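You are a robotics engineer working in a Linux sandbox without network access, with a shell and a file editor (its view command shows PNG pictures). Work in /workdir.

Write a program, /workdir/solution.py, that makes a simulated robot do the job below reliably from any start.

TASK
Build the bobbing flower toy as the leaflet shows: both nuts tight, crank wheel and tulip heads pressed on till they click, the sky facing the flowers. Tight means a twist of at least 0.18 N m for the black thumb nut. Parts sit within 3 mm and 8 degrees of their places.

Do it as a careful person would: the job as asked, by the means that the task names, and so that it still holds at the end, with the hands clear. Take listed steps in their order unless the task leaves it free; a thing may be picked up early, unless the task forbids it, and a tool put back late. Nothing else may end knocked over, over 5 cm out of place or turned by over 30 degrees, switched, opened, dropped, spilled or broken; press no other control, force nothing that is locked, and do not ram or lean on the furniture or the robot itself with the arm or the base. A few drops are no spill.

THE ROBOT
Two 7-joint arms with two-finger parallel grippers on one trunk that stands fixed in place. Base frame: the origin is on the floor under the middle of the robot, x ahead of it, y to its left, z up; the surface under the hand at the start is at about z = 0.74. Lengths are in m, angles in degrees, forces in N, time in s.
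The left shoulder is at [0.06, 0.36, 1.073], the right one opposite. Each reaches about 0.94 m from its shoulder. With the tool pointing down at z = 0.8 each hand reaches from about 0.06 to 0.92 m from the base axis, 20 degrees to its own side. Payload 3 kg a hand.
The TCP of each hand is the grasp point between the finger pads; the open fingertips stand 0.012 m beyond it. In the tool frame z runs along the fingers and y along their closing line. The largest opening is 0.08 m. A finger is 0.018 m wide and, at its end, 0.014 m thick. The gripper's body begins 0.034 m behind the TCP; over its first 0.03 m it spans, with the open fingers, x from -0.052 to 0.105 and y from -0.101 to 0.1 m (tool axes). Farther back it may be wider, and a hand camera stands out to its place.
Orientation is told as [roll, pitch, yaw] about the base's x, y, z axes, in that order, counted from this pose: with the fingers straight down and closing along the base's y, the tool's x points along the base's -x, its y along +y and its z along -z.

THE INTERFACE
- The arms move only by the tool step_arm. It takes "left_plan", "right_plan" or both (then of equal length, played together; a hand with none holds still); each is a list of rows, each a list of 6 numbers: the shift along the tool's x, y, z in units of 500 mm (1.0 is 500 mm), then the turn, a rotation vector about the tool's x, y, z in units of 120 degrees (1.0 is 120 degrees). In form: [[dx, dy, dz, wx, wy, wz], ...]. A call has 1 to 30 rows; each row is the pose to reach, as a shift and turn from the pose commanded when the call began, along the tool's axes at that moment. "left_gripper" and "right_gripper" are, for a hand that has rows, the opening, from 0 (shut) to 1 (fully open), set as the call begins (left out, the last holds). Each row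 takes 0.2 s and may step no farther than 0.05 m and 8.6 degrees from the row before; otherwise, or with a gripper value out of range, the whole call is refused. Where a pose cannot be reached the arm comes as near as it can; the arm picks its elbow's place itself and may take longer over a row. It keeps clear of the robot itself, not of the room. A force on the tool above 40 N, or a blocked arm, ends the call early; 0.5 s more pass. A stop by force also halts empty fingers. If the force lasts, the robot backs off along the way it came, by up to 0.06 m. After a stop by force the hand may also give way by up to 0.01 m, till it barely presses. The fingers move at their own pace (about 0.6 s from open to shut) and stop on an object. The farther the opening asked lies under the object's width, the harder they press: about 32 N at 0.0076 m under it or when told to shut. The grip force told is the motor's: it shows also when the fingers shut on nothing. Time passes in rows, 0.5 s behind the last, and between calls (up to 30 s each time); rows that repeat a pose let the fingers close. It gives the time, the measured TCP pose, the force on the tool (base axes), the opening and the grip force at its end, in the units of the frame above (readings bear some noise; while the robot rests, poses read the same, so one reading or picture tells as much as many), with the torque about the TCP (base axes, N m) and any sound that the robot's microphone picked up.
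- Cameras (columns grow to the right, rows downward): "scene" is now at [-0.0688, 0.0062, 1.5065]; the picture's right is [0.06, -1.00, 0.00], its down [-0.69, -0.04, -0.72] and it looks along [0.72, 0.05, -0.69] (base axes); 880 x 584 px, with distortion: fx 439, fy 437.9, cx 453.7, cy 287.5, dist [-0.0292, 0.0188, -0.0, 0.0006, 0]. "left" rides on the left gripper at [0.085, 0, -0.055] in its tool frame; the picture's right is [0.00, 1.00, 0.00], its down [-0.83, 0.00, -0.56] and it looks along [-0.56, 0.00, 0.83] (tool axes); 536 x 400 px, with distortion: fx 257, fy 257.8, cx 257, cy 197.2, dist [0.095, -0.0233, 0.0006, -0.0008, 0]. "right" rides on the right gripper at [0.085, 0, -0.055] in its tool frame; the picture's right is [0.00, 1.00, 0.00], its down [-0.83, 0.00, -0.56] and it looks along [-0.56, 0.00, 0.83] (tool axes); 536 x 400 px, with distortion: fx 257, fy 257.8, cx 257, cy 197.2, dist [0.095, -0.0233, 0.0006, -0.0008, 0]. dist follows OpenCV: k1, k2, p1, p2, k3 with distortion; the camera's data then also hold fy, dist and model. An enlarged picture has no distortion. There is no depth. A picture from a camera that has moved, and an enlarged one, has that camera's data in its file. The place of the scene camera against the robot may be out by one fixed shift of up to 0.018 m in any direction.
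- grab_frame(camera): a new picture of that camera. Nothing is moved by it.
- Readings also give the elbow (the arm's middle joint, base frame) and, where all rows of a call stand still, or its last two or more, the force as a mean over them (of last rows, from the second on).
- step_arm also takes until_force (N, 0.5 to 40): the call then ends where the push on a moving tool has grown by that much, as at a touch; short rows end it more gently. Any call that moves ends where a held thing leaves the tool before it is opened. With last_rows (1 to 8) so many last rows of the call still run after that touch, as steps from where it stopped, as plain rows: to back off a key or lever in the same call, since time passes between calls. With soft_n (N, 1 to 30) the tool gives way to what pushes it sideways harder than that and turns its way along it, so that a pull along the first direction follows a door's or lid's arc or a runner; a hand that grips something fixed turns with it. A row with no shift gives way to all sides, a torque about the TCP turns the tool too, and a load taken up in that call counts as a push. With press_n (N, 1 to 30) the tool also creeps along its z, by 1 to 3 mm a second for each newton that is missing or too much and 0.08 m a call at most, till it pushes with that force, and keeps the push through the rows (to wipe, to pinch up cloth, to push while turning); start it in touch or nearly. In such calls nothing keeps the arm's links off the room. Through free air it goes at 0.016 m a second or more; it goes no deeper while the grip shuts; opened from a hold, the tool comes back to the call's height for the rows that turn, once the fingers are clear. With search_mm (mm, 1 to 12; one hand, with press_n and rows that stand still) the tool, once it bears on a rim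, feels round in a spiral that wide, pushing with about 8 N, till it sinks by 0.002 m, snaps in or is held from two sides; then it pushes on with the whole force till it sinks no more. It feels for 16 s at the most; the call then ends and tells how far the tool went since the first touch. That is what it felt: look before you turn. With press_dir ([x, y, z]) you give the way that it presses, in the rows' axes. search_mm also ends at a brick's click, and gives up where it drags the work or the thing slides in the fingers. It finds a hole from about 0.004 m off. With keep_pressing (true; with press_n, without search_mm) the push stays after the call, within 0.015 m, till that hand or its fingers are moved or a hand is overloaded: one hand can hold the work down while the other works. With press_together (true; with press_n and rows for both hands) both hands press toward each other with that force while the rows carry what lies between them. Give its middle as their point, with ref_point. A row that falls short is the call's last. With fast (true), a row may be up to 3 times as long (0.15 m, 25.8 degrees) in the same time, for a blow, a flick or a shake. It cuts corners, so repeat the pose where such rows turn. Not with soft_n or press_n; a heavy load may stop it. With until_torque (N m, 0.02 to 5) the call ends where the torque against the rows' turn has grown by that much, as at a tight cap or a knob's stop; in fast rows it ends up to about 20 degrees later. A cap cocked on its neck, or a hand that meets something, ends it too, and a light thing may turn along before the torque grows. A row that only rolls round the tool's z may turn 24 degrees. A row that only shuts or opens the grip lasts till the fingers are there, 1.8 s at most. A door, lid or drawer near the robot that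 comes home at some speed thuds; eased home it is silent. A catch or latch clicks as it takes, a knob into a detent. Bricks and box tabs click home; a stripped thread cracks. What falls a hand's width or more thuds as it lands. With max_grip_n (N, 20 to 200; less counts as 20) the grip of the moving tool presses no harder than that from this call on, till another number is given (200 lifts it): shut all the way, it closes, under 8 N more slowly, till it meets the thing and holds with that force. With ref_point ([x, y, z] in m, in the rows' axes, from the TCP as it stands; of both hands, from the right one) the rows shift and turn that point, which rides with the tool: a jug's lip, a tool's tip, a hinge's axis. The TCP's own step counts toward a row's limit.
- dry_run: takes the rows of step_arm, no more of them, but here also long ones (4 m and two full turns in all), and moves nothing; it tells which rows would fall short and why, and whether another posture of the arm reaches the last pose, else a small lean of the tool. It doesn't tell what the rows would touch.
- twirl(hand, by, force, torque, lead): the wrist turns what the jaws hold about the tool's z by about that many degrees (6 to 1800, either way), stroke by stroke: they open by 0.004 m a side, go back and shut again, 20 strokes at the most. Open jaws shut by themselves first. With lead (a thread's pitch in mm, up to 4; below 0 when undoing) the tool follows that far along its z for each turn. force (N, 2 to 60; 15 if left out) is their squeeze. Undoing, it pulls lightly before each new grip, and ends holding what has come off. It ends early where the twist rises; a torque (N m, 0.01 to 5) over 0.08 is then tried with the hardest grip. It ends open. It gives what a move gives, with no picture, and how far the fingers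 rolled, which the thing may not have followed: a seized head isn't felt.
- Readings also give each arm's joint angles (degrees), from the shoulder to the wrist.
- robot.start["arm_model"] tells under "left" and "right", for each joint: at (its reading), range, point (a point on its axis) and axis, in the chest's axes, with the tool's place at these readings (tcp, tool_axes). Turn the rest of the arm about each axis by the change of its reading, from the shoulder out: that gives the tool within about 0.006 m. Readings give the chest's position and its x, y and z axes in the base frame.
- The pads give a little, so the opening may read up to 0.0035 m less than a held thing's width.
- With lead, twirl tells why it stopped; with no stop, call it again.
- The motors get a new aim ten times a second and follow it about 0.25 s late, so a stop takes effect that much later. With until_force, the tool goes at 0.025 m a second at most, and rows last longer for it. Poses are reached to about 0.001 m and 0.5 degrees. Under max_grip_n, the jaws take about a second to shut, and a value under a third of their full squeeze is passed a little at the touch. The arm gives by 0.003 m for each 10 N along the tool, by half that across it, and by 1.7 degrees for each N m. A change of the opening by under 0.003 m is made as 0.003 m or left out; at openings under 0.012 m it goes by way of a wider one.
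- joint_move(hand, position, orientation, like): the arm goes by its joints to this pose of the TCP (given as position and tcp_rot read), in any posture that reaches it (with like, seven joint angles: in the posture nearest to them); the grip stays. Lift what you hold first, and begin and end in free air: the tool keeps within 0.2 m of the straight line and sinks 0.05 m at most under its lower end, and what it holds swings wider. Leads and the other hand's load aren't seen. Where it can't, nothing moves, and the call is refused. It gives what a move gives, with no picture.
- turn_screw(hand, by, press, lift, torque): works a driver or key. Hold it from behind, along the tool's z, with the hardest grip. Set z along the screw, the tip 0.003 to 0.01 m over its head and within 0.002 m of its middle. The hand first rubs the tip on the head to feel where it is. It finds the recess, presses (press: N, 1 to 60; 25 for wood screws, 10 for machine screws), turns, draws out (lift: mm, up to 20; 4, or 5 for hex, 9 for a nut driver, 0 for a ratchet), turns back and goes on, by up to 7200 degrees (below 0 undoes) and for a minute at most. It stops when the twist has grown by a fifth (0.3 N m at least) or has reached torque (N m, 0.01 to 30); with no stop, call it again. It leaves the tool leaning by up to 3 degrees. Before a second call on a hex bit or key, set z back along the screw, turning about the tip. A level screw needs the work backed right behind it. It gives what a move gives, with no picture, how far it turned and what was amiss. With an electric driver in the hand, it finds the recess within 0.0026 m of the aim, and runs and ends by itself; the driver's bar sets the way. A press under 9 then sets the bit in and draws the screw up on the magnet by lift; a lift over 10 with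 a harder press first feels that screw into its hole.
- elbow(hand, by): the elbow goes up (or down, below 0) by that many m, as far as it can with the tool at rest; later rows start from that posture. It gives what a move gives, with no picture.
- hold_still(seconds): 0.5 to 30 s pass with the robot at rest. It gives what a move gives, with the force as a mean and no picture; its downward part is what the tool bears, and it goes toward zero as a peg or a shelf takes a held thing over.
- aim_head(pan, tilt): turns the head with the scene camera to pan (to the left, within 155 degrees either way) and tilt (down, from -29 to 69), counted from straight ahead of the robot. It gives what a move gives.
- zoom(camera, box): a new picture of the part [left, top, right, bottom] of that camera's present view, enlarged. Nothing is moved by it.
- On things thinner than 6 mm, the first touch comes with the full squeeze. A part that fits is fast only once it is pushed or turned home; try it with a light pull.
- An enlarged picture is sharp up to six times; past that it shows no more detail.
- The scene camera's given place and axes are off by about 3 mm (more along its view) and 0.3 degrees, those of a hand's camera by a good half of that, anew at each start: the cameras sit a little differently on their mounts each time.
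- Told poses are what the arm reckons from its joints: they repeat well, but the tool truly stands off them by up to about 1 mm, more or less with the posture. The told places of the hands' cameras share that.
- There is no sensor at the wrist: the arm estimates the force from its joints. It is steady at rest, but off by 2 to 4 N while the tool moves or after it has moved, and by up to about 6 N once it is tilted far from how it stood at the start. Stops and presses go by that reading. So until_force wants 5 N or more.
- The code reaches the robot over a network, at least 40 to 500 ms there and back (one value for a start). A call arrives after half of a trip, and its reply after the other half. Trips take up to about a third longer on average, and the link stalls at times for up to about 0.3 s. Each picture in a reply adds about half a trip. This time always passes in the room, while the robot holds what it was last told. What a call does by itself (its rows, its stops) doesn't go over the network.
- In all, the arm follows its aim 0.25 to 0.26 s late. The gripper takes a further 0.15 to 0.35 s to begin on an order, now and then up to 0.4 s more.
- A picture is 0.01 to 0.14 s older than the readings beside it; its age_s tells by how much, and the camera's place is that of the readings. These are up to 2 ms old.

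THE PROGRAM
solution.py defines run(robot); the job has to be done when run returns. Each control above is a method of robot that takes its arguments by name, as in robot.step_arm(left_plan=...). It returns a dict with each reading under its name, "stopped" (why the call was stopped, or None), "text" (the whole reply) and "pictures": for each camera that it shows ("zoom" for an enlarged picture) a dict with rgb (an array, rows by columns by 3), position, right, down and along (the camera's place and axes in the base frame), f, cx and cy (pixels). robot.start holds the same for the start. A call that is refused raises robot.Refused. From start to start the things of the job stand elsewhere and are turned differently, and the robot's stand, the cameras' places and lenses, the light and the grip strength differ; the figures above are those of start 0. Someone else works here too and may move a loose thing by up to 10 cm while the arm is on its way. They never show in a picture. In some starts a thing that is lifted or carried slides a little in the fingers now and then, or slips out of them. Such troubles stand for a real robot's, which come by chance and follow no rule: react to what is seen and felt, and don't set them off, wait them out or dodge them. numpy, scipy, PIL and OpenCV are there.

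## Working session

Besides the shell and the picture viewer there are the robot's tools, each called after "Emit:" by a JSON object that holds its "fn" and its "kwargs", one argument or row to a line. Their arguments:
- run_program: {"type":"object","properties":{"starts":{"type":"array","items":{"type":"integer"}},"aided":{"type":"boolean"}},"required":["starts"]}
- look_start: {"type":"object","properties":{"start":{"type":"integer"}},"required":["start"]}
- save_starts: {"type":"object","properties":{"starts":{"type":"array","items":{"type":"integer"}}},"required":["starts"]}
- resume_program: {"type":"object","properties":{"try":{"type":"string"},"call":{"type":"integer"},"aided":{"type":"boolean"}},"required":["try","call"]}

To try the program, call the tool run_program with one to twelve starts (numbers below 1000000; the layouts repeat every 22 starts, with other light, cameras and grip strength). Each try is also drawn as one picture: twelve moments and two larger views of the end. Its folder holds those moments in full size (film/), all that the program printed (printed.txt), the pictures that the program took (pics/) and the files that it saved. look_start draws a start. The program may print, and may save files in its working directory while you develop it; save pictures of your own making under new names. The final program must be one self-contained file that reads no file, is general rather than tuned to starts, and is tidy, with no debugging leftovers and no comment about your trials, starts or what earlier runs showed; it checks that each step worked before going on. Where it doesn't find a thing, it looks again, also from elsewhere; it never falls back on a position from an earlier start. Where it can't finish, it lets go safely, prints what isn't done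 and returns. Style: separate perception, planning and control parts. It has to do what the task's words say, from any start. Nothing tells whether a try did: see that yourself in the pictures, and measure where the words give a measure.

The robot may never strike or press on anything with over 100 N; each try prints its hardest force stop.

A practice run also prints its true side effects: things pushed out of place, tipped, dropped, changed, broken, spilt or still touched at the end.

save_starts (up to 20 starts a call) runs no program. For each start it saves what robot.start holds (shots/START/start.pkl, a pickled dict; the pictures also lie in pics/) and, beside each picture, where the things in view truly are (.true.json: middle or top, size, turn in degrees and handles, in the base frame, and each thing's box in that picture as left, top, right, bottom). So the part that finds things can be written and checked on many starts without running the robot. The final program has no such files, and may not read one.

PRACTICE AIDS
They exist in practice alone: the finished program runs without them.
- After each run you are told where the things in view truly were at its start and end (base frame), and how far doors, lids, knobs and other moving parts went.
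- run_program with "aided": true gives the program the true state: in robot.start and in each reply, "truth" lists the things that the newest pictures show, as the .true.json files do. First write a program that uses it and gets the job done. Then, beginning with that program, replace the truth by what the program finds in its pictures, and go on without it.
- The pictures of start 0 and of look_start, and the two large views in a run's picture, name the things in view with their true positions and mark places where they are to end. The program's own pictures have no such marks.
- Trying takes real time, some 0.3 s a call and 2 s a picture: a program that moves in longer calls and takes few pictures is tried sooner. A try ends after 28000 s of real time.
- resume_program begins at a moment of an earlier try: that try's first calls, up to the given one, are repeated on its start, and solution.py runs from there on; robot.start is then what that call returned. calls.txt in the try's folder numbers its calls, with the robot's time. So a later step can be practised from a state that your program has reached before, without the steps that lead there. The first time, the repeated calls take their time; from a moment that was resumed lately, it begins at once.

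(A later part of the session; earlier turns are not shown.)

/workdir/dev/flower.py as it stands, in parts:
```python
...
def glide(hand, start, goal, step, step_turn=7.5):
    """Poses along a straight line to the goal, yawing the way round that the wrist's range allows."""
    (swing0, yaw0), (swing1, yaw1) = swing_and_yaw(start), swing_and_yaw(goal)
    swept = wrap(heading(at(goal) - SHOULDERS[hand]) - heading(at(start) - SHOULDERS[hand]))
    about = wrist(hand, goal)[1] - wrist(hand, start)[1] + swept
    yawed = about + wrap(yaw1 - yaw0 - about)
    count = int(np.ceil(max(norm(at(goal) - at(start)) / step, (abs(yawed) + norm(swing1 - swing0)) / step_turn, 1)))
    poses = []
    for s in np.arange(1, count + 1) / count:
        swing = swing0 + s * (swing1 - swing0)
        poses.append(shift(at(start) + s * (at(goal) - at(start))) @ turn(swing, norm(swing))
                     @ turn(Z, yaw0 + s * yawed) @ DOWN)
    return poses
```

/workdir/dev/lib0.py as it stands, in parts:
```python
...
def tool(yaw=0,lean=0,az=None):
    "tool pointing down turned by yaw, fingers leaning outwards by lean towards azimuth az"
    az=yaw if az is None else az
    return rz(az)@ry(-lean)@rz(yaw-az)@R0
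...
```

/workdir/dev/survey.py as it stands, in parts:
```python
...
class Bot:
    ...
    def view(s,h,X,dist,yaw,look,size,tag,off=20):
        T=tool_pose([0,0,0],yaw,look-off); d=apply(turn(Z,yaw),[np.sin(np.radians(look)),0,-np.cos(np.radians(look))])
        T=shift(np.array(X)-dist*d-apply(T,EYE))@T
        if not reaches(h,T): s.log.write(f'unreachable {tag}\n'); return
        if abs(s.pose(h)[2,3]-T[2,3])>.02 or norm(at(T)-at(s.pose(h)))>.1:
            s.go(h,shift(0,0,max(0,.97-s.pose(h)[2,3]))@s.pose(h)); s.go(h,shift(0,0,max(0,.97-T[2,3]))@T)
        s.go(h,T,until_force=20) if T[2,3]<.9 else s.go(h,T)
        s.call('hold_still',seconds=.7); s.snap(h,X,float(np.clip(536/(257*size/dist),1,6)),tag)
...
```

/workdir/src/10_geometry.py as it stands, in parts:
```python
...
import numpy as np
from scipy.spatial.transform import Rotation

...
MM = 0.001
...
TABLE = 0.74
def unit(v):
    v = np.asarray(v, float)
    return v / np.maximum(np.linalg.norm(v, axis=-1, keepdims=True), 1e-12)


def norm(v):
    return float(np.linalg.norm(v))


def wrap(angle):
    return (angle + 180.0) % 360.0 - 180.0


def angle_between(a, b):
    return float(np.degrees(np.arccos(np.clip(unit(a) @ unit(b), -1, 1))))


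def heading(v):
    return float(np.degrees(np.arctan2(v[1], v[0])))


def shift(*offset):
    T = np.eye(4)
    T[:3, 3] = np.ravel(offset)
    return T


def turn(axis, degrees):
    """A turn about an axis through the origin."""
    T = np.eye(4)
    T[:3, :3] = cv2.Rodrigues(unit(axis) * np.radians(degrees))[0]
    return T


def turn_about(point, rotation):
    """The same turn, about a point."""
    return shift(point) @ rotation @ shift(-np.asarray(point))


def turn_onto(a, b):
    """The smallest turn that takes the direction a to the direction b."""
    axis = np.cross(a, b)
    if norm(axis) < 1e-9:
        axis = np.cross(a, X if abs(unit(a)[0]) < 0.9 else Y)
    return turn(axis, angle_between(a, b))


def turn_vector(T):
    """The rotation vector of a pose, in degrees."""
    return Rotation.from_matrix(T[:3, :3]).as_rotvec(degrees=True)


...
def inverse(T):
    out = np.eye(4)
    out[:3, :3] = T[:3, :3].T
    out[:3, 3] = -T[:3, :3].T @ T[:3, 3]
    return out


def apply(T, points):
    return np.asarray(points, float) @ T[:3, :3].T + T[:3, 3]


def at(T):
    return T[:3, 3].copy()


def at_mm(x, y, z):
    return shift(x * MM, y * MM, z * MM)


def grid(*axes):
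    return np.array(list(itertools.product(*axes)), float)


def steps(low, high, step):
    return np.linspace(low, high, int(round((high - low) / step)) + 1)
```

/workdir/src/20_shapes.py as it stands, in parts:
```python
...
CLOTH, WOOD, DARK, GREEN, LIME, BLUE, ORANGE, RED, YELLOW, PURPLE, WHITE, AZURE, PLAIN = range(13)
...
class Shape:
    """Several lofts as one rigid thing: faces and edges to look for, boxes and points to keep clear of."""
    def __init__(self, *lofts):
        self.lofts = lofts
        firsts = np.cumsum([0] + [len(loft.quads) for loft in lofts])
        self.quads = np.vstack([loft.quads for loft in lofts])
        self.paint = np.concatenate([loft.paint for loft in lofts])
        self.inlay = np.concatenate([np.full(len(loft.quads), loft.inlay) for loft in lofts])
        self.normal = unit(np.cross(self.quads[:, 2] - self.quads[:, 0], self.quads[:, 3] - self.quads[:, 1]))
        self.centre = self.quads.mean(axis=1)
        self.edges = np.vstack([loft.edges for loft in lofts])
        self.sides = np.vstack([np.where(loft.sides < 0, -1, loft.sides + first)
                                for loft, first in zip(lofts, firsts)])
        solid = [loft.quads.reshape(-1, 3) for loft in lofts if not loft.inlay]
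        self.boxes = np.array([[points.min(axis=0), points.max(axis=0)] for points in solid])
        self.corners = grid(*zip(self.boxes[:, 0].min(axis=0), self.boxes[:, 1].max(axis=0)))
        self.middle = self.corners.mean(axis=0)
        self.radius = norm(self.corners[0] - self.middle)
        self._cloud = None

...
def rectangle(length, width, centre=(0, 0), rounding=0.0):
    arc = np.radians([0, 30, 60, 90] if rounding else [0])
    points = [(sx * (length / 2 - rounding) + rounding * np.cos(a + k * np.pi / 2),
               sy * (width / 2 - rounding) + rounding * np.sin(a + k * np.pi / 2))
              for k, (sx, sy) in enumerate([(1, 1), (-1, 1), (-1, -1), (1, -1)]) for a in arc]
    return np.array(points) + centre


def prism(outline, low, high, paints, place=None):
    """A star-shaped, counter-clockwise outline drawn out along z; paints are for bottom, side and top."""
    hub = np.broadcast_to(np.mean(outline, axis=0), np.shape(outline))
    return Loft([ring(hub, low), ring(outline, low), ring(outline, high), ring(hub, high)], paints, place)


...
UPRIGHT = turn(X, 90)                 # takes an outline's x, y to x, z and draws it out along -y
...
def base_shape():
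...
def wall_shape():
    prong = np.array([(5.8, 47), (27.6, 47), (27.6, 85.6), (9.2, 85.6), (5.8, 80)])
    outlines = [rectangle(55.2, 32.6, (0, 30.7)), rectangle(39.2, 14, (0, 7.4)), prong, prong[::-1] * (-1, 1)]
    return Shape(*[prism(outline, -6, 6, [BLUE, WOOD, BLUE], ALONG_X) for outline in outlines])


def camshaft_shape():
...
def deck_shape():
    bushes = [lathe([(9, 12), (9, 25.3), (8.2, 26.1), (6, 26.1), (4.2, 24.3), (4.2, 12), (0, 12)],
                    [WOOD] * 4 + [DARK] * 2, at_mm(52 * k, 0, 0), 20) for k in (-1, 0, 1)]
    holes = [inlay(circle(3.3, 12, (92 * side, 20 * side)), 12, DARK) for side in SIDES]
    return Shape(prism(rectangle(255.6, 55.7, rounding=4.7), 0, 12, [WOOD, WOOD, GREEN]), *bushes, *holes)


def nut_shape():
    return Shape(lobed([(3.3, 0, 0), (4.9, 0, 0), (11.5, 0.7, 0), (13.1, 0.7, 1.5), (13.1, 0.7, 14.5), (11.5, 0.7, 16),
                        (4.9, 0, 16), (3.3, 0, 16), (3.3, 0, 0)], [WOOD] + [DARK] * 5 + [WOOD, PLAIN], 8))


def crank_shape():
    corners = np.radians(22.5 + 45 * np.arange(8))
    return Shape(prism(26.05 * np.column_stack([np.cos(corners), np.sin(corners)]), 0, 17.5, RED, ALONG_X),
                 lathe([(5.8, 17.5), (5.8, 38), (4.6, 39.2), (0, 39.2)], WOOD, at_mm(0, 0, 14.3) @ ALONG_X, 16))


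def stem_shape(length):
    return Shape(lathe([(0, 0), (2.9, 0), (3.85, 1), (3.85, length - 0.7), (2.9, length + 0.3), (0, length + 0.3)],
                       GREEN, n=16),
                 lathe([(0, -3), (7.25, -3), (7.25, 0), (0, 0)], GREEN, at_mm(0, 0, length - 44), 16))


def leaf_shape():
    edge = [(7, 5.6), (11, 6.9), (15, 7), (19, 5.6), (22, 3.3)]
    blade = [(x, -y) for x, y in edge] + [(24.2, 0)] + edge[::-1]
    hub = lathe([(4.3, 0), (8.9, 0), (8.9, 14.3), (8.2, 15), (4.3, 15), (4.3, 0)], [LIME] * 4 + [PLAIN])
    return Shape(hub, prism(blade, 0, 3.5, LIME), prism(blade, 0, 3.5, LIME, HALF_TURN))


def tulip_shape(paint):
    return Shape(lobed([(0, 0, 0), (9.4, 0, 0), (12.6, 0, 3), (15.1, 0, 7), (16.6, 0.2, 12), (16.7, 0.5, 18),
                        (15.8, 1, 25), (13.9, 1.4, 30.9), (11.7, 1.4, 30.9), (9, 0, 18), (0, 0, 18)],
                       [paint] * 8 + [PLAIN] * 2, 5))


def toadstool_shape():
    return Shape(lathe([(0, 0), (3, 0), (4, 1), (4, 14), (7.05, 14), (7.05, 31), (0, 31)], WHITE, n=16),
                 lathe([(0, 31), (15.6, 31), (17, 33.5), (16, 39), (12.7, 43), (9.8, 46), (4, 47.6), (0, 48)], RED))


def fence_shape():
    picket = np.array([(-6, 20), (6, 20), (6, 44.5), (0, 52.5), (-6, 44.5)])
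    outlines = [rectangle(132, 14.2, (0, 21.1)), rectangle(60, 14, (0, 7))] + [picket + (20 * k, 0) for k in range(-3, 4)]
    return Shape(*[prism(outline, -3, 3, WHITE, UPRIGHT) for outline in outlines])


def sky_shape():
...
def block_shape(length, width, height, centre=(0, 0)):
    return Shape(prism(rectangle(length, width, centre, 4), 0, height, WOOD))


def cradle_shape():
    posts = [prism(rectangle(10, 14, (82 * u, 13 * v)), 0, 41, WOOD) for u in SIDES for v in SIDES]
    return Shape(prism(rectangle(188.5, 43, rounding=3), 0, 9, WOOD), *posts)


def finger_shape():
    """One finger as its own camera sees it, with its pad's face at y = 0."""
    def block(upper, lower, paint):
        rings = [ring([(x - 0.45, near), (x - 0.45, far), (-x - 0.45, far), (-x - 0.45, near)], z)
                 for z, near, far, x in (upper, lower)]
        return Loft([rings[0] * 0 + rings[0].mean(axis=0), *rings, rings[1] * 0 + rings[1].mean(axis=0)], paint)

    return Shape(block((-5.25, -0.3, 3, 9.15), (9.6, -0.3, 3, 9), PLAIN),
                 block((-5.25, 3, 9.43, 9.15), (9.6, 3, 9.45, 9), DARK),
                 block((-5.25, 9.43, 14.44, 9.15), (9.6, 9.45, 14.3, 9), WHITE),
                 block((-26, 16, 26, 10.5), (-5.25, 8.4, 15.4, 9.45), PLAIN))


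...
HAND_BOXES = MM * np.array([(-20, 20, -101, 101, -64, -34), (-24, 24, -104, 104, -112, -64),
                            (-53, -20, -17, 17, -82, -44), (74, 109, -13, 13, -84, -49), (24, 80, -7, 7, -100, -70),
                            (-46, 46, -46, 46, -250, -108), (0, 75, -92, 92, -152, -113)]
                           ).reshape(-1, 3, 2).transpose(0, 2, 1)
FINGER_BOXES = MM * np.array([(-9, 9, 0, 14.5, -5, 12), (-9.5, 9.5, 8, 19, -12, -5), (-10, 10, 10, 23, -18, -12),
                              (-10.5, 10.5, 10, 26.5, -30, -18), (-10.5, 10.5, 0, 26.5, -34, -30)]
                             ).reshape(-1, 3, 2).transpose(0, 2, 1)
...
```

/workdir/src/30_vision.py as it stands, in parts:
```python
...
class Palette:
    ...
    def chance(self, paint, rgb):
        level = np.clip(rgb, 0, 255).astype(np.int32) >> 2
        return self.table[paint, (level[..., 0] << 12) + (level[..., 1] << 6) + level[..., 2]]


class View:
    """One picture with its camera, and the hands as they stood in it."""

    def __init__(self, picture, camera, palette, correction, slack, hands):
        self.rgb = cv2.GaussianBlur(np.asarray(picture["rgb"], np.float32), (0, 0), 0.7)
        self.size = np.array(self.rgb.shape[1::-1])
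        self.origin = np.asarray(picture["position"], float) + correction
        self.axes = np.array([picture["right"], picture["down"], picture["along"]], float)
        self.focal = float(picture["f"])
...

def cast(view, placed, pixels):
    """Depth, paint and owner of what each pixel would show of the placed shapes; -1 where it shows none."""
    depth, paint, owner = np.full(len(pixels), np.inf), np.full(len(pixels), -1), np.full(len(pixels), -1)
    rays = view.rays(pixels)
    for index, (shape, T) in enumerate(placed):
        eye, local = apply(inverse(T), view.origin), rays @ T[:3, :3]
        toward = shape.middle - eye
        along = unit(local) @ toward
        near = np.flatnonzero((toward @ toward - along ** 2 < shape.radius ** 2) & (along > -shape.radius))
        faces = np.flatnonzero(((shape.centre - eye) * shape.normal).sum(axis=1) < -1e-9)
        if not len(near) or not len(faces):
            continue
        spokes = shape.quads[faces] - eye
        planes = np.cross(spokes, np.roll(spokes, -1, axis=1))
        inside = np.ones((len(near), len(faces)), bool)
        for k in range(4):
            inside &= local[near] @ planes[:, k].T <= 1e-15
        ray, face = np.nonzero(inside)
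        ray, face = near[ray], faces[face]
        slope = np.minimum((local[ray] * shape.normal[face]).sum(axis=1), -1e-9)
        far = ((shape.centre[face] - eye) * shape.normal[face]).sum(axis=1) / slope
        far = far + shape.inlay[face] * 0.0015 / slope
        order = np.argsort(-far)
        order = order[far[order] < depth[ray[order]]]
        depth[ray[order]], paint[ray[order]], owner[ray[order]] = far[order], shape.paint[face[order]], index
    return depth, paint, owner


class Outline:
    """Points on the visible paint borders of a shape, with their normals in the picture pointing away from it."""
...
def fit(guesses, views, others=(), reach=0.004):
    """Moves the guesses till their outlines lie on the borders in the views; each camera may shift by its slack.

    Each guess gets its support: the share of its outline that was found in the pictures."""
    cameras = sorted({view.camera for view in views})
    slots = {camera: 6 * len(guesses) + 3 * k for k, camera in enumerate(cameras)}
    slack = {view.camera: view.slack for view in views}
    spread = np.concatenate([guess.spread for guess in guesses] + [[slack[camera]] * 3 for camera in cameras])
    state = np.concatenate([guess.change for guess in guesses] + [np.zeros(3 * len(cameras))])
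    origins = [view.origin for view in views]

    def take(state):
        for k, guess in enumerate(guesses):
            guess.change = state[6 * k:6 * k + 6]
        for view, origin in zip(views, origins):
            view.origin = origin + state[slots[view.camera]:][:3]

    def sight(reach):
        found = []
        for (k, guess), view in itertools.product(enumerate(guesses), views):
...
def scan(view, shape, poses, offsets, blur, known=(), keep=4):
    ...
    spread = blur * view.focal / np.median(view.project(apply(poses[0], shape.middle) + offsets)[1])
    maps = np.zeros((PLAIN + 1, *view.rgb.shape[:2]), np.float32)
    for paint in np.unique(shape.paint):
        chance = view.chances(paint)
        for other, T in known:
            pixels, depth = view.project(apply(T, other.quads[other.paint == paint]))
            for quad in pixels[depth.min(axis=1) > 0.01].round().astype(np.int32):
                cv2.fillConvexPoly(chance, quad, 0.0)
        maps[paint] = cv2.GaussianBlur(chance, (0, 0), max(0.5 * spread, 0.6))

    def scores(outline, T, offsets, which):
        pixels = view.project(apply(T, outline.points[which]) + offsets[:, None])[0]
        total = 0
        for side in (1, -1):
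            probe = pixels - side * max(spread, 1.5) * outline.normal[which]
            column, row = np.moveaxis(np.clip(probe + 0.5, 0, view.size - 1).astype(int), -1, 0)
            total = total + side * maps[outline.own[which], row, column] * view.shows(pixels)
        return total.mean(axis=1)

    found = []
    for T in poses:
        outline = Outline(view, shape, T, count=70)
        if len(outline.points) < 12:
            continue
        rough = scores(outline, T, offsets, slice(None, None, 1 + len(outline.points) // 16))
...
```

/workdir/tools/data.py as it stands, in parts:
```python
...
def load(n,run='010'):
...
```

```bash
cd /workdir
python - <<'E'
s=open('src/30_vision.py').read()
a=s.index("class View:"); b=s.index("def cast(")
s=s[:a]+'''class Camera:
    """A pinhole camera; its axes are the picture's right, its down and the way it looks."""

    def __init__(self, origin, axes, focal, middle, size):
        self.origin, self.axes, self.focal = np.array(origin, float), np.array(axes, float), float(focal)
        self.middle, self.size = np.array(middle, float), np.array(size)

    def project(self, points):
        local = (points - self.origin) @ self.axes.T
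        depth = np.maximum(local[..., 2], 1e-3)
        return local[..., :2] * (self.focal / depth[..., None]) + self.middle, depth

    def shows(self, pixels, margin=3):
        return np.all((pixels > margin) & (pixels < self.size - 1 - margin), axis=-1)

    def rays(self, pixels):
        """Directions through the pixels, scaled to unit depth."""
        flat = (np.asarray(pixels, float) - self.middle) / self.focal
        return flat @ self.axes[:2] + self.axes[2]

    def box_around(self, points):
        """The part of the picture to enlarge so that it shows these points."""
        pixels = np.clip(self.project(np.asarray(points))[0], 0, self.size)
        low, high = pixels.min(axis=0), pixels.max(axis=0)
        half = self.size / 2 * np.clip(((high - low + 8) / self.size).max(), 1 / 6, 0.99)
        middle = np.clip((low + high) / 2, half, self.size - half)
        return [int(round(edge)) for edge in (*(middle - half), *(middle + half))]


class View(Camera):
    """An enlarged picture, with how far its camera may be off (slack) and the hands as they stood in it."""

    def __init__(self, picture, name, camera, slack, hands, palette):
        self.rgb = cv2.GaussianBlur(np.asarray(picture["rgb"], np.float32), (0, 0), 0.7)
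        super().__init__(camera.origin, camera.axes, picture["f"], (picture["cx"], picture["cy"]), self.rgb.shape[1::-1])
        self.name, self.slack, self.hands, self.palette = name, slack, hands, palette
        self._chances = {}

    def colours(self, pixels):
        return cv2.remap(self.rgb, pixels.astype(np.float32), None, cv2.INTER_LINEAR, borderMode=cv2.BORDER_REPLICATE)

    def chances(self, paint):
        if paint not in self._chances:
            self._chances[paint] = self.palette.chance(paint, self.rgb)
        return self._chances[paint].copy()


'''+s[b:]
s=s.replace("view.camera","view.name")
s=s.replace('''    Each guess gets its support: the share of its outline that was found in the pictures."""''','''    Each guess gets its support, the share of its outline that was found. The cameras' shifts are returned."""''')
s=s.replace('''    for view, origin in zip(views, origins):
        view.origin = origin

''','''    for view, origin in zip(views, origins):
        view.origin = origin
    return {camera: state[slot:slot + 3] for camera, slot in slots.items()}

''')
s=s.replace('''        maps[paint] = cv2.GaussianBlur(chance, (0, 0), max(0.5 * spread, 0.6))
''','''        maps[paint] = cv2.GaussianBlur(chance, (0, 0), max(0.5 * spread, 0.6))
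    if len(offsets) > 1000:
        chief = np.argmax(np.bincount(shape.paint, shape.areas)[:PLAIN])
        side = 1 + int(shape.radius / blur * spread)
        middles = view.project(apply(poses[0], shape.middle) + offsets)[0]
        column, row = np.clip(middles, 0, view.size - 1).astype(int).T
        presence = cv2.blur(maps[chief], (side, side))[row, column] * view.shows(middles, -side / 2)
        offsets = offsets[presence >= 0.3 * presence.max()]
''')
open('src/30_vision.py','w').write(s)
s=open('src/20_shapes.py').read()
s=s.replace('''        self.normal = unit(np.cross(self.quads[:, 2] - self.quads[:, 0], self.quads[:, 3] - self.quads[:, 1]))
''','''        across = np.cross(self.quads[:, 2] - self.quads[:, 0], self.quads[:, 3] - self.quads[:, 1])
        self.normal, self.areas = unit(across), np.linalg.norm(across, axis=1) / 2
''')
s=s.replace('''def finger_shape():''','''def leaflet_shape():
    return Shape(prism(rectangle(420, 297, (0, 148.5)), -1, 1, WHITE, turn(X, -30) @ UPRIGHT))


def finger_shape():''')
open('src/20_shapes.py','w').write(s)
E
cat > src/25_things.py <<'E'


class Kind:
    """A sort of part.

    rests:  the ways it can lie on a table, each with the turn (degrees) after which it looks the same again.
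    twins:  the motions that bring it onto itself.
    holds:  where two fingers can take it, twins aside: (point in mm, closing line, width in mm, cost)."""

    def __init__(self, name, shape, rests, twins=(np.eye(4),), holds=()):
        self.name, self.shape, self.twins, self.holds = name, shape, np.array(twins), holds
        self.rests = [(self.on_table(T), period) for T, period in rests]
        self.is_round = len(twins) >= 24

    def on_table(self, T):
        points, middle = apply(T, self.shape.quads.reshape(-1, 3)), apply(T, self.shape.middle)
        return shift(-middle[0], -middle[1], TABLE - points[:, 2].min()) @ T

    def like(self, pose, other):
        """The twin of a pose that comes nearest to another pose."""
        twin = max(pose @ self.twins, key=lambda T: np.trace(T[:3, :3].T @ other[:3, :3]))
        return twin @ turn(Z, heading(twin[:3, :3].T @ other[:3, 0]) * self.is_round)


def spins(axis, step):
    return [turn(axis, angle) for angle in range(0, 360, step)]


def axial_holds(width, costs, lines=(Y,)):
    """Holds across a thing's z axis, from the cost of each height."""
    return [((0, 0, z), line, width, cost) for z, cost in costs.items() for line in lines]


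def stem_kind(name, length):
    return Kind(name, stem_shape(length), [(turn(Y, 90 + 190 / (length - 45)), 360), (turn(Y, 85.7), 360)], spins(Z, 15),
                axial_holds(7.7, {length - 10: 0.5, length - 18: 0.1, length - 27: 0}))


def tulip_kind(name, paint):
    return Kind(name, tulip_shape(paint), [(STANDING, 72), (turn(X, 180), 72), (turn(Y, 75), 360), (turn(Y, 105), 360)],
                spins(Z, 15), axial_holds(33.4, {14: 0, 18: 0.3}))


STANDING = np.eye(4)
BASE = Kind("base", base_shape(), [(STANDING, 360)])
LEAFLET = Kind("leaflet", leaflet_shape(), [(STANDING, 360)])
WALL = Kind("wall", wall_shape(), [(STANDING, 180), (turn(Y, 90), 360), (turn(X, 90), 360)], spins(Z, 180),
            axial_holds(55.2, {58: 0, 66: 0.2, 74: 0.6, 40: 0.5})
            + [((0, 18, z), X, 12, cost) for z, cost in ((60, 0.5), (68, 0.7), (75, 1))])
CAMSHAFT = Kind("camshaft", camshaft_shape(), [(turn(X, angle), 360) for angle in range(0, 360, 60)],
                holds=[((x, 0, 0), T[:3, 1], 10, 0) for x in (-26, 26) for T in spins(X, 15)[:12]])
DECK = Kind("deck", deck_shape(), [(STANDING, 180), (turn(X, 90), 360)], spins(Z, 180),
            [((x, 0, z), Y, 55.7, x / 40 + z / 10 - 1) for x in (0, 20) for z in (10, 12, 14)])
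NUT = Kind("nut", nut_shape(), [(STANDING, 45), (turn(X, 90) @ turn(Z, 22.5), 180)],
           [T @ flip for T in spins(Z, 15) for flip in (STANDING, turn_about((0, 0, 8 * MM), turn(X, 180)))],
           axial_holds(26.5, {8: 0, 11: 0.1, 13.5: 0.6}))
CRANK = Kind("crank wheel", crank_shape(),
             [(turn(X, angle), 360) for angle in (0, 90, 180, 270)] + [(turn(Y, -90), 360), (turn(Y, 60), 360)],
             holds=[(apply(T, (x, 0, z)), T[:3, 1], 48, abs(z) / 10 + abs(x - 9) / 10)
                    for T in spins(X, 45)[:4] for x in (9, 13.5) for z in (-4, 0, 4)])
LEAF = Kind("leaf pair", leaf_shape(), [(STANDING, 180), (turn(X, 180), 180), (turn(X, 90), 360)], spins(Z, 180),
            axial_holds(17.8, {8: 0, 11: 0.1, 13.5: 0.6}, [turn(Z, angle)[:3, 1] for angle in range(-45, 60, 15)]))
TOADSTOOL = Kind("toadstool", toadstool_shape(), [(turn(Y, 69), 360), (turn(Y, 150), 360), (STANDING, 1)], spins(Z, 15),
                 axial_holds(34, {34: 0}))
FENCE = Kind("fence", fence_shape(), [(turn(X, 90), 360), (STANDING, 180)], spins(Z, 180))
SKY = Kind("sky", sky_shape(), [(turn(X, 90), 360), (turn(X, -90), 360)])
STEMS = [stem_kind("medium stem", 122), stem_kind("long stem", 146), stem_kind("short stem", 100)]
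TULIPS = [tulip_kind("red tulip", RED), tulip_kind("yellow tulip", YELLOW), tulip_kind("purple tulip", PURPLE)]

# The holders that the kit comes in, and what stands where in them.
RACKS = [
    (Kind("cradle", cradle_shape(), [(STANDING, 360)]), [(CAMSHAFT, at_mm(0, 0, 32.8))]),
    (Kind("wall rack", block_shape(170, 76, 22), [(STANDING, 360)]),
     [(WALL, at_mm(-59, 0, 8)), (WALL, at_mm(-1, 0, 8)), (CRANK, at_mm(43.3, 0, 32))]),
    (Kind("sky rack", block_shape(200, 99.5, 22), [(STANDING, 360)]),
     [(FENCE, at_mm(0, -27.3, 8)), (SKY, at_mm(0, 28, 8) @ turn(X, -3.8))]),
    (Kind("stem rack", block_shape(190, 49.6, 34), [(STANDING, 360)]),
     [(TOADSTOOL, at_mm(-69, 0, 20)), (STEMS[1], at_mm(-23, 0, 8)), (STEMS[2], at_mm(23, 0, 8)),
      (STEMS[0], at_mm(69, 0, 8))]),
]
LOOSE = [DECK, *TULIPS, NUT, NUT, LEAF, LEAF, LEAF]


class Thing:
    """One thing on the table. It rides on its parent: a rack, the toy, a hand or nothing."""

    def __init__(self, kind, local=None, parent=None):
        self.kind, self.shape, self.local, self.parent = kind, kind.shape, local, parent

    @property
    def root(self):
        return self.parent.root if isinstance(self.parent, Thing) else self

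    @property
    def known(self):
        return self.root.local is not None

    @property
    def pose(self):
        return self.local if self.parent is None else self.parent.pose @ self.local

    @pose.setter
    def pose(self, T):
        self.local = T if self.parent is None else inverse(self.parent.pose) @ T

    @property
    def middle(self):
        return apply(self.pose, self.shape.middle)

    def attach(self, parent, pose=None):
        pose = self.pose if pose is None else pose
        self.parent = parent
        self.pose = pose

    def forget(self):
        self.parent = self.local = None
E
cat > src/50_planning.py <<'E'


# ======================================================================================================
# Planning
# ======================================================================================================

DOWN = np.diag([-1.0, 1.0, -1.0, 1.0])
HANDS = ("left", "right")
SHOULDERS = {"left": np.array([0.06, 0.36, 1.073]), "right": np.array([0.06, -0.36, 1.073])}
MIDDLE_ROLL = {"left": -45.0, "right": 45.0}
WRIST_BACK, WRIST_OFFSET, LONGEST_STRETCH, WIDEST_ROLL = 0.207, 0.088, 0.708, 150.0
EYE = np.array([0.085, 0.0, -0.055])
EYE_AXES = np.array([[0.0, 1.0, 0.0], [-0.8261, 0.0, -0.5635], [-0.5635, 0.0, 0.8261]])
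WIDE_OPEN = 0.08
LEAST_GAP = 0.0015


def tool_pose(position, yaw=0.0, lean=0.0):
    """The tool turned by yaw from straight down, with its fingers leaning out toward that heading."""
    return shift(position) @ turn(Z, yaw) @ turn(Y, -lean) @ DOWN


def toward_shoulder(side, tools):
    """The way from the last joint's head to the shoulder, in the tools' axes."""
    way = SHOULDERS[side] - tools[..., :3, 3] + WRIST_BACK * tools[..., :3, 2]
    return np.einsum("...i,...ij->...j", way, tools[..., :3, :3])


def posture(side, tools):
    """How far the arm is stretched (m), its last joint is rolled from mid-range and its wrist is bent (degrees)."""
    x, y, z = np.moveaxis(toward_shoulder(side, tools), -1, 0)
    return (np.hypot(np.hypot(x, y) - WRIST_OFFSET, z), wrap(np.degrees(np.arctan2(y, x)) - MIDDLE_ROLL[side]),
            np.degrees(np.arctan2(np.hypot(x, y), -z)))


def strain(side, tools):
    """What it costs the arm to stand at these tool poses; infinite where it can't."""
    stretch, roll, bend = posture(side, tools)
    lean = np.degrees(np.arccos(np.clip(-tools[..., 2, 2], -1, 1)))
    cost = (lean / 40) ** 2 + (np.maximum(stretch - 0.67, 0) / 0.03) ** 2 + (np.maximum(abs(roll) - 100, 0) / 40) ** 2
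    able = (0.3 < stretch) & (stretch < LONGEST_STRETCH) & (abs(roll) < WIDEST_ROLL) & (bend > 22) & (bend < 135)
    return np.where(able & (lean < 80), cost, np.inf)


def within_reach(side, T):
    """The pose drawn toward the shoulder as far as the arm's length asks."""
    for _ in range(3):
        excess = max(posture(side, T)[0] - LONGEST_STRETCH + 0.001, 0)
        T = shift(unit((SHOULDERS[side] - at(T)) * (1, 1, 0)) * excess) @ T
    return T


def arm_rods(side, T):
    """The wrist and the forearm as rods: (one end, other end, radius)."""
    offset = T[:3, :3] @ unit(toward_shoulder(side, T) * (1, 1, 0))
    wrist = at(T) - WRIST_BACK * T[:3, 2] + WRIST_OFFSET * offset
    axle = 0.05 * np.cross(T[:3, 2], offset)
    return [(wrist - axle, wrist + axle, 0.056), (wrist, wrist + 0.3 * unit(SHOULDERS[side] + 0.15 * Z - wrist), 0.058)]


def finger_boxes(opening):
    one = FINGER_BOXES + (0, opening / 2, 0)
    return np.vstack([one, np.sort(one * (1, -1, 1), axis=1)])


def lowest(boxes, poses):
    """The height over the table of the boxes' lowest corner, at each pose."""
    up = poses[..., 2, :3]
    return (up @ boxes.mean(axis=1).T - abs(up) @ (boxes[:, 1] - boxes[:, 0]).T / 2).min(axis=-1) + poses[..., 2, 3] - TABLE


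def arm_cloud(side, T, berth=0.02):
    """Points on a skin that lies at some distance around an arm."""
    parts = [apply(T, grid(*[steps(a - berth, b + berth, 0.016) for a, b in box.T]))
             for box in np.vstack([HAND_BOXES, finger_boxes(WIDE_OPEN)[[0, 5]]])]
    ball = unit(grid(*[(-1, -0.4, 0.4, 1)] * 3))
    parts += [a + s * (b - a) + (radius + berth) * ball for a, b, radius in arm_rods(side, T) for s in steps(0, 1, 0.1)]
    return np.vstack(parts)


class Space:
    """What an arm has to keep clear of, as points."""

    FAR = 0.03

    def __init__(self, clouds):
        points = np.vstack(clouds)
        self.points = points[np.argsort(points[:, 2])].astype(np.float32)
        self.heights = self.points[:, 2].copy()

    def above(self, z):
        return self.points[np.searchsorted(self.heights, np.float32(z - self.FAR)):]

    def gap(self, boxes, T):
        """The distance between the points and the boxes at that pose, up to FAR."""
        to_local, boxes = inverse(T).astype(np.float32), boxes.astype(np.float32)
        local = to_local[:3, :3] @ self.above(TABLE + lowest(boxes, T)).T + to_local[:3, 3:]
        for axis in (2, 0, 1):
            low, high = boxes[:, 0, axis].min() - self.FAR, boxes[:, 1, axis].max() + self.FAR
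            local = local[:, (local[axis] > low) & (local[axis] < high)]
        outside = np.maximum(np.maximum(boxes[:, 0, :, None] - local, local - boxes[:, 1, :, None]), 0)
        return float(np.sqrt((outside ** 2).sum(axis=1).min(initial=self.FAR ** 2)))

    def body_gap(self, side, T):
        """The same for hand, wrist and forearm, with the table counted in."""
        gap = min(self.gap(HAND_BOXES, T), lowest(HAND_BOXES, T))
        for a, b, radius in arm_rods(side, T):
            bottom = min(a[2], b[2]) - radius
            points = self.above(bottom) - a
            beside = points - np.outer(np.clip(points @ (b - a) / ((b - a) @ (b - a)), 0, 1), b - a)
            gap = min(gap, np.sqrt((beside ** 2).sum(axis=1).min(initial=1)) - radius, bottom - TABLE)
        return gap

    def hand_gap(self, side, T, opening):
        return min(self.body_gap(side, T), self.gap(finger_boxes(opening), T))


def tightness(gap):
    return np.inf if gap < LEAST_GAP else (max(0.008 - gap, 0) / 0.004) ** 2


# ---- Paths

def swing_and_yaw(T):
    swing = turn_onto(-Z, T[:3, 2])
    return turn_vector(swing), heading((inverse(swing) @ T @ DOWN)[:3, 0])


def glide(side, start, goal, step, step_turn=7.5):
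    """Poses along a straight line to the goal, yawing the way round that the wrist's range allows."""
    (swing0, yaw0), (swing1, yaw1) = swing_and_yaw(start), swing_and_yaw(goal)
    swept = wrap(heading(at(goal) - SHOULDERS[side]) - heading(at(start) - SHOULDERS[side]))
    about = posture(side, goal)[1] - posture(side, start)[1] + swept
    yawed = about + wrap(yaw1 - yaw0 - about)
    count = int(np.ceil(max(norm(at(goal) - at(start)) / step, (abs(yawed) + norm(swing1 - swing0)) / step_turn, 1)))
    poses = []
    for s in np.arange(1, count + 1) / count:
        swing = swing0 + s * (swing1 - swing0)
        poses.append(shift(at(start) + s * (at(goal) - at(start))) @ turn(swing, norm(swing))
                     @ turn(Z, yaw0 + s * yawed) @ DOWN)
    return poses


def route(side, start, goal, space, opening, load=None):
    """A low, clear way to the goal in three stretches: up, across and down. None if there is none."""
    def gap(T):
        held = space.gap(load.shape.boxes, T @ load.local) if load else Space.FAR
        return min(space.hand_gap(side, T, opening), held)

    def stretch(a, b):
        return [within_reach(side, T) for T in glide(side, a, b, 0.03)]

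    def narrowest(poses, needed):
        least = Space.FAR
        for T in poses:
            least = min(least, gap(T))
            if least < needed:
                break
        return least

    best, best_gap = None, 0.004
    least_up, least_down = (min(0.7 * gap(T), 0.008) for T in (start, goal))
    for back, rise in itertools.product((0, 0.06, 0.15), (0, 0.025, 0.05, 0.08, 0.12, 0.16, 0.21, 0.27)):
        top = max(start[2, 3], goal[2, 3]) + rise
        first, last = (within_reach(side, shift(-back, 0, top - T[2, 3]) @ T) for T in (start, goal))
        up, across, down = stretch(start, first), stretch(first, last), stretch(last, goal)
        if top > 1.25 or np.isinf(strain(side, np.array(across))).any():
            continue
        width = narrowest(across, best_gap)
        if width > best_gap and narrowest(up, least_up) >= least_up and narrowest(down, least_down) >= least_down:
            best, best_gap = (up, across, down), width
            if width > 0.02:
                break
    return best


# ---- Grips

class Station:
    """A pose of a part, and the straight way and its length by which the part leaves or comes to it."""

    def __init__(self, pose, way=Z, length=0.015, cost=0.0, square=False):
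        self.pose, self.way, self.length, self.cost, self.square = pose, way, length, cost, square


class Grip:
    """How one hand stands at a part at a station, how wide it opens there and how it backs away when empty."""

    def __init__(self, side, tool, width, station, space, own):
        self.side, self.tool, self.width, self.station = side, tool, width, station
        self.opening, self.back, self.cost = None, None, np.inf
        carried = [shift(station.way * station.length * part) @ tool for part in (0.33, 0.67, 1)]
        body = min(space.body_gap(side, tool), own.gap(HAND_BOXES, tool))
        if body < LEAST_GAP or np.isinf(strain(side, carried[-1])):
            return
        fingers = {}
        for spare in (0.022, 0.013, 0.007):
            opening = min(width + spare, WIDE_OPEN)
            boxes = finger_boxes(opening)
            if lowest(boxes, tool) > 0.001:
                fingers[opening] = min(space.gap(boxes, tool), own.gap(boxes, tool) + 0.001)
        if not fingers or max(fingers.values()) < LEAST_GAP:
            return
        self.opening = max(fingers, key=fingers.get)
        gap = min(body, fingers[self.opening], *(space.hand_gap(side, T, width) for T in carried))
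        for way in (-tool[:3, 2], unit(Z - tool[:3, 2]), Z):
            poses = [shift(way * length) @ tool for length in (0.012, 0.025, 0.04, 0.055)]
            if gap >= LEAST_GAP and np.isfinite(strain(side, poses[-1])):
                cost = tightness(min(gap, *(min(space.hand_gap(side, T, self.opening), own.gap(HAND_BOXES, T),
                                                own.gap(finger_boxes(self.opening), T) + 0.001) for T in poses)))
                if cost < self.cost - 0.2:
                    self.cost, self.back = cost, way * 0.055
                if cost < tightness(gap) + 0.2:
                    break


def grasps(holds):
    """Tool poses in a part's frame all round each hold's closing line, with their widths and costs."""
    poses, widths, costs = [], [], []
    for point, line, width, cost in holds:
        first = unit(np.cross(line, Z if abs(line[2]) < 0.9 else X))
        frame = at_mm(*point)
        frame[:3, :3] = np.column_stack([first, line, np.cross(first, line)])
        around = [frame @ T @ flip for T in spins(Y, 15) for flip in spins(Z, 180)]
        poses, widths, costs = poses + around, widths + [width * MM] * len(around), costs + [cost] * len(around)
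    return np.array(poses), np.array(widths), np.array(costs)


def plan_carries(kind, start, goals, stops, space, count, holding=None):
    """The cheapest chain of so many carries from the start to one of the goals, as pairs of grips; or None.

    Between two carries the part rests at one of the stops. A part that is in a hand already comes with
    holding: (side, tool pose in the part's frame, width). Clearances are checked only for the chain in the lead."""
    poses, widths, costs = grasps(kind.holds)
    if holding:
        poses, widths, costs = np.vstack([poses, [holding[1]]]), np.append(widths, holding[2]), np.append(costs, 0)
    stations = [start, *goals, *(stops if count > 1 else ())]
    table = np.empty((len(stations), len(HANDS), len(poses), len(kind.twins)), np.float32)
    for index, station in enumerate(stations):
        tools = station.pose @ kind.twins[None] @ poses[:, None]
        able = (lowest(finger_boxes(0.02), tools) > 0.001) & (lowest(HAND_BOXES, tools) > LEAST_GAP)
        if station.square:
            able &= -tools[..., :3, 2] @ station.way > np.cos(np.radians(5))
        for hand, side in enumerate(HANDS):
            table[index, hand] = np.where(able, strain(side, tools), np.inf) + costs[:, None] / 2 + station.cost
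    grips = {}
    if holding:
        table[0], table[1:, 1 - HANDS.index(holding[0]), -1] = np.inf, np.inf
        table[0, HANDS.index(holding[0]), -1, 0] = 0
        grips[0, HANDS.index(holding[0]), len(poses) - 1, 0] = None
    cheapest = table.min(axis=-1).reshape(len(stations), -1)
    ends = np.arange(1, 1 + len(goals))
    layers = [np.array([0])] + [np.arange(1 + len(goals), len(stations))] * (count - 1) + [ends]
    own = {}
    for _ in range(1500):
        chain = cheapest_chain(cheapest, layers)
        if chain is None:
            return None
        entries = [(index, *divmod(column, len(poses))) for index, column in chain]
        entries = [(*entry, int(table[entry].argmin())) for entry in entries]
        unchecked = [entry for entry in entries if entry not in grips]
        if not unchecked:
            return [(grips[a], grips[b]) for a, b in zip(entries[::2], entries[1::2])]
        for index, hand, grasp, twin in unchecked:
            station = stations[index]
            if index not in own:
                own[index] = Space([apply(station.pose, kind.shape.cloud)])
            grip = Grip(HANDS[hand], station.pose @ kind.twins[twin] @ poses[grasp], widths[grasp], station, space, own[index])
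            grips[index, hand, grasp, twin] = grip
            table[index, hand, grasp, twin] += grip.cost
            cheapest[index, hand * len(poses) + grasp] = table[index, hand, grasp].min()
    return None


def cheapest_chain(costs, layers):
    """Through one station of each layer, keeping a grasp (column) from each to the next: [(station, column), ...]."""
    total, trail = np.zeros(1), []
    for here, there in zip(layers, layers[1:]):
        taken = total[:, None] + costs[here]
        brought = taken.min(axis=0) + costs[there]
        trail.append((here[taken.argmin(axis=0)], there, brought.argmin(axis=1)))
        total = brought.min(axis=1)
    if not np.isfinite(total).any():
        return None
    station, chain = layers[-1][total.argmin()], []
    for origins, there, columns in reversed(trail):
        column = int(columns[np.flatnonzero(there == station)[0]])
        chain = [(int(origins[column]), column), (int(station), column)] + chain
        station = origins[column]
    return chain


def resting_places(kind, space, count=2):
    """Stations on free spots of the table where a part can be put down to be taken anew."""
    spots = grid(steps(0.56, 0.76, 0.02), steps(-0.4, 0.4, 0.02))
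    room = cKDTree(space.points[space.heights < TABLE + 0.2][::3, :2]).query(spots)[0] - kind.shape.radius
    costs = (np.maximum(0.05 - room, 0) / 0.025) ** 2 + np.hypot(spots[:, 0] - 0.58, spots[:, 1]) * 6
    costs[(room < 0.006) | (spots[:, 0] - kind.shape.radius < 0.51)] = np.inf
    stations = []
    for _ in range(count):
        k = costs.argmin()
        if np.isfinite(costs[k]):
            stations += [Station(shift(*spots[k], 0) @ turn(Z, yaw) @ T, cost=costs[k] / 2)
                         for T, period in kind.rests for yaw in range(0, period, 45)]
            costs[np.linalg.norm(spots - spots[k], axis=1) < 0.1] = np.inf
    return stations


# ---- Points of view

def visible_outline(eye, target, shapes, others):
    """For each of the placed shapes, how many of its outline's points near the target can be seen from the eye."""
    along = unit(target - eye)
    right = unit(np.cross(along, Z))
    camera = Camera(eye, [right, np.cross(along, right), along], norm(target - eye) / 0.0012, (40, 40), (80, 80))
    return [len(Outline(camera, *placed, [p for p in shapes if p is not placed] + others, 400).points) for placed in shapes]


def view_worth(eye, target, first_eye, shapes, others):
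    """What a second picture from that eye adds to one from the first."""
    crossing = np.sin(np.radians(angle_between(target - eye, target - first_eye))) if first_eye is not None else 1
    return crossing * np.prod(np.minimum(visible_outline(eye, target, shapes, others), 80) / 80) ** (1 / len(shapes))


def lookouts(side, target, first_eye, shapes, others, space):
    """Clear tool poses from which a hand's camera sees the target well, the best first, with their worth."""
    options = []
    for yaw, dip, distance in grid(range(-165, 180, 15), (18, 30, 45), (0.27, 0.34, 0.42)):
        T = tool_pose((0, 0, 0), yaw, 36 - dip)
        sight = apply(turn(Z, yaw) @ turn(Y, dip), X)
        T = shift(target - distance * sight - apply(T, EYE)) @ T
        crossing = np.sin(np.radians(angle_between(sight, target - first_eye))) if first_eye is not None else 1
        options.append((crossing, (1.2 - distance) / (1 + 0.2 * float(strain(side, T))), T))
    found = []
    for crossing, ease, T in sorted(options, key=lambda option: -option[0] * option[1]):
        if len(found) == 24 or crossing * ease <= max([0] + [worth for worth, _ in found]):
            break
        if space.hand_gap(side, T, WIDE_OPEN) > 0.02:
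            found.append((ease * view_worth(apply(T, EYE), target, first_eye, shapes, others), T))
    return sorted(found, key=lambda option: -option[0])
E
sed -i 's/^from scipy.spatial.transform import Rotation/from scipy.spatial import cKDTree\nfrom scipy.spatial.transform import Rotation/' src/10_geometry.py
```

```text
(no output)
```

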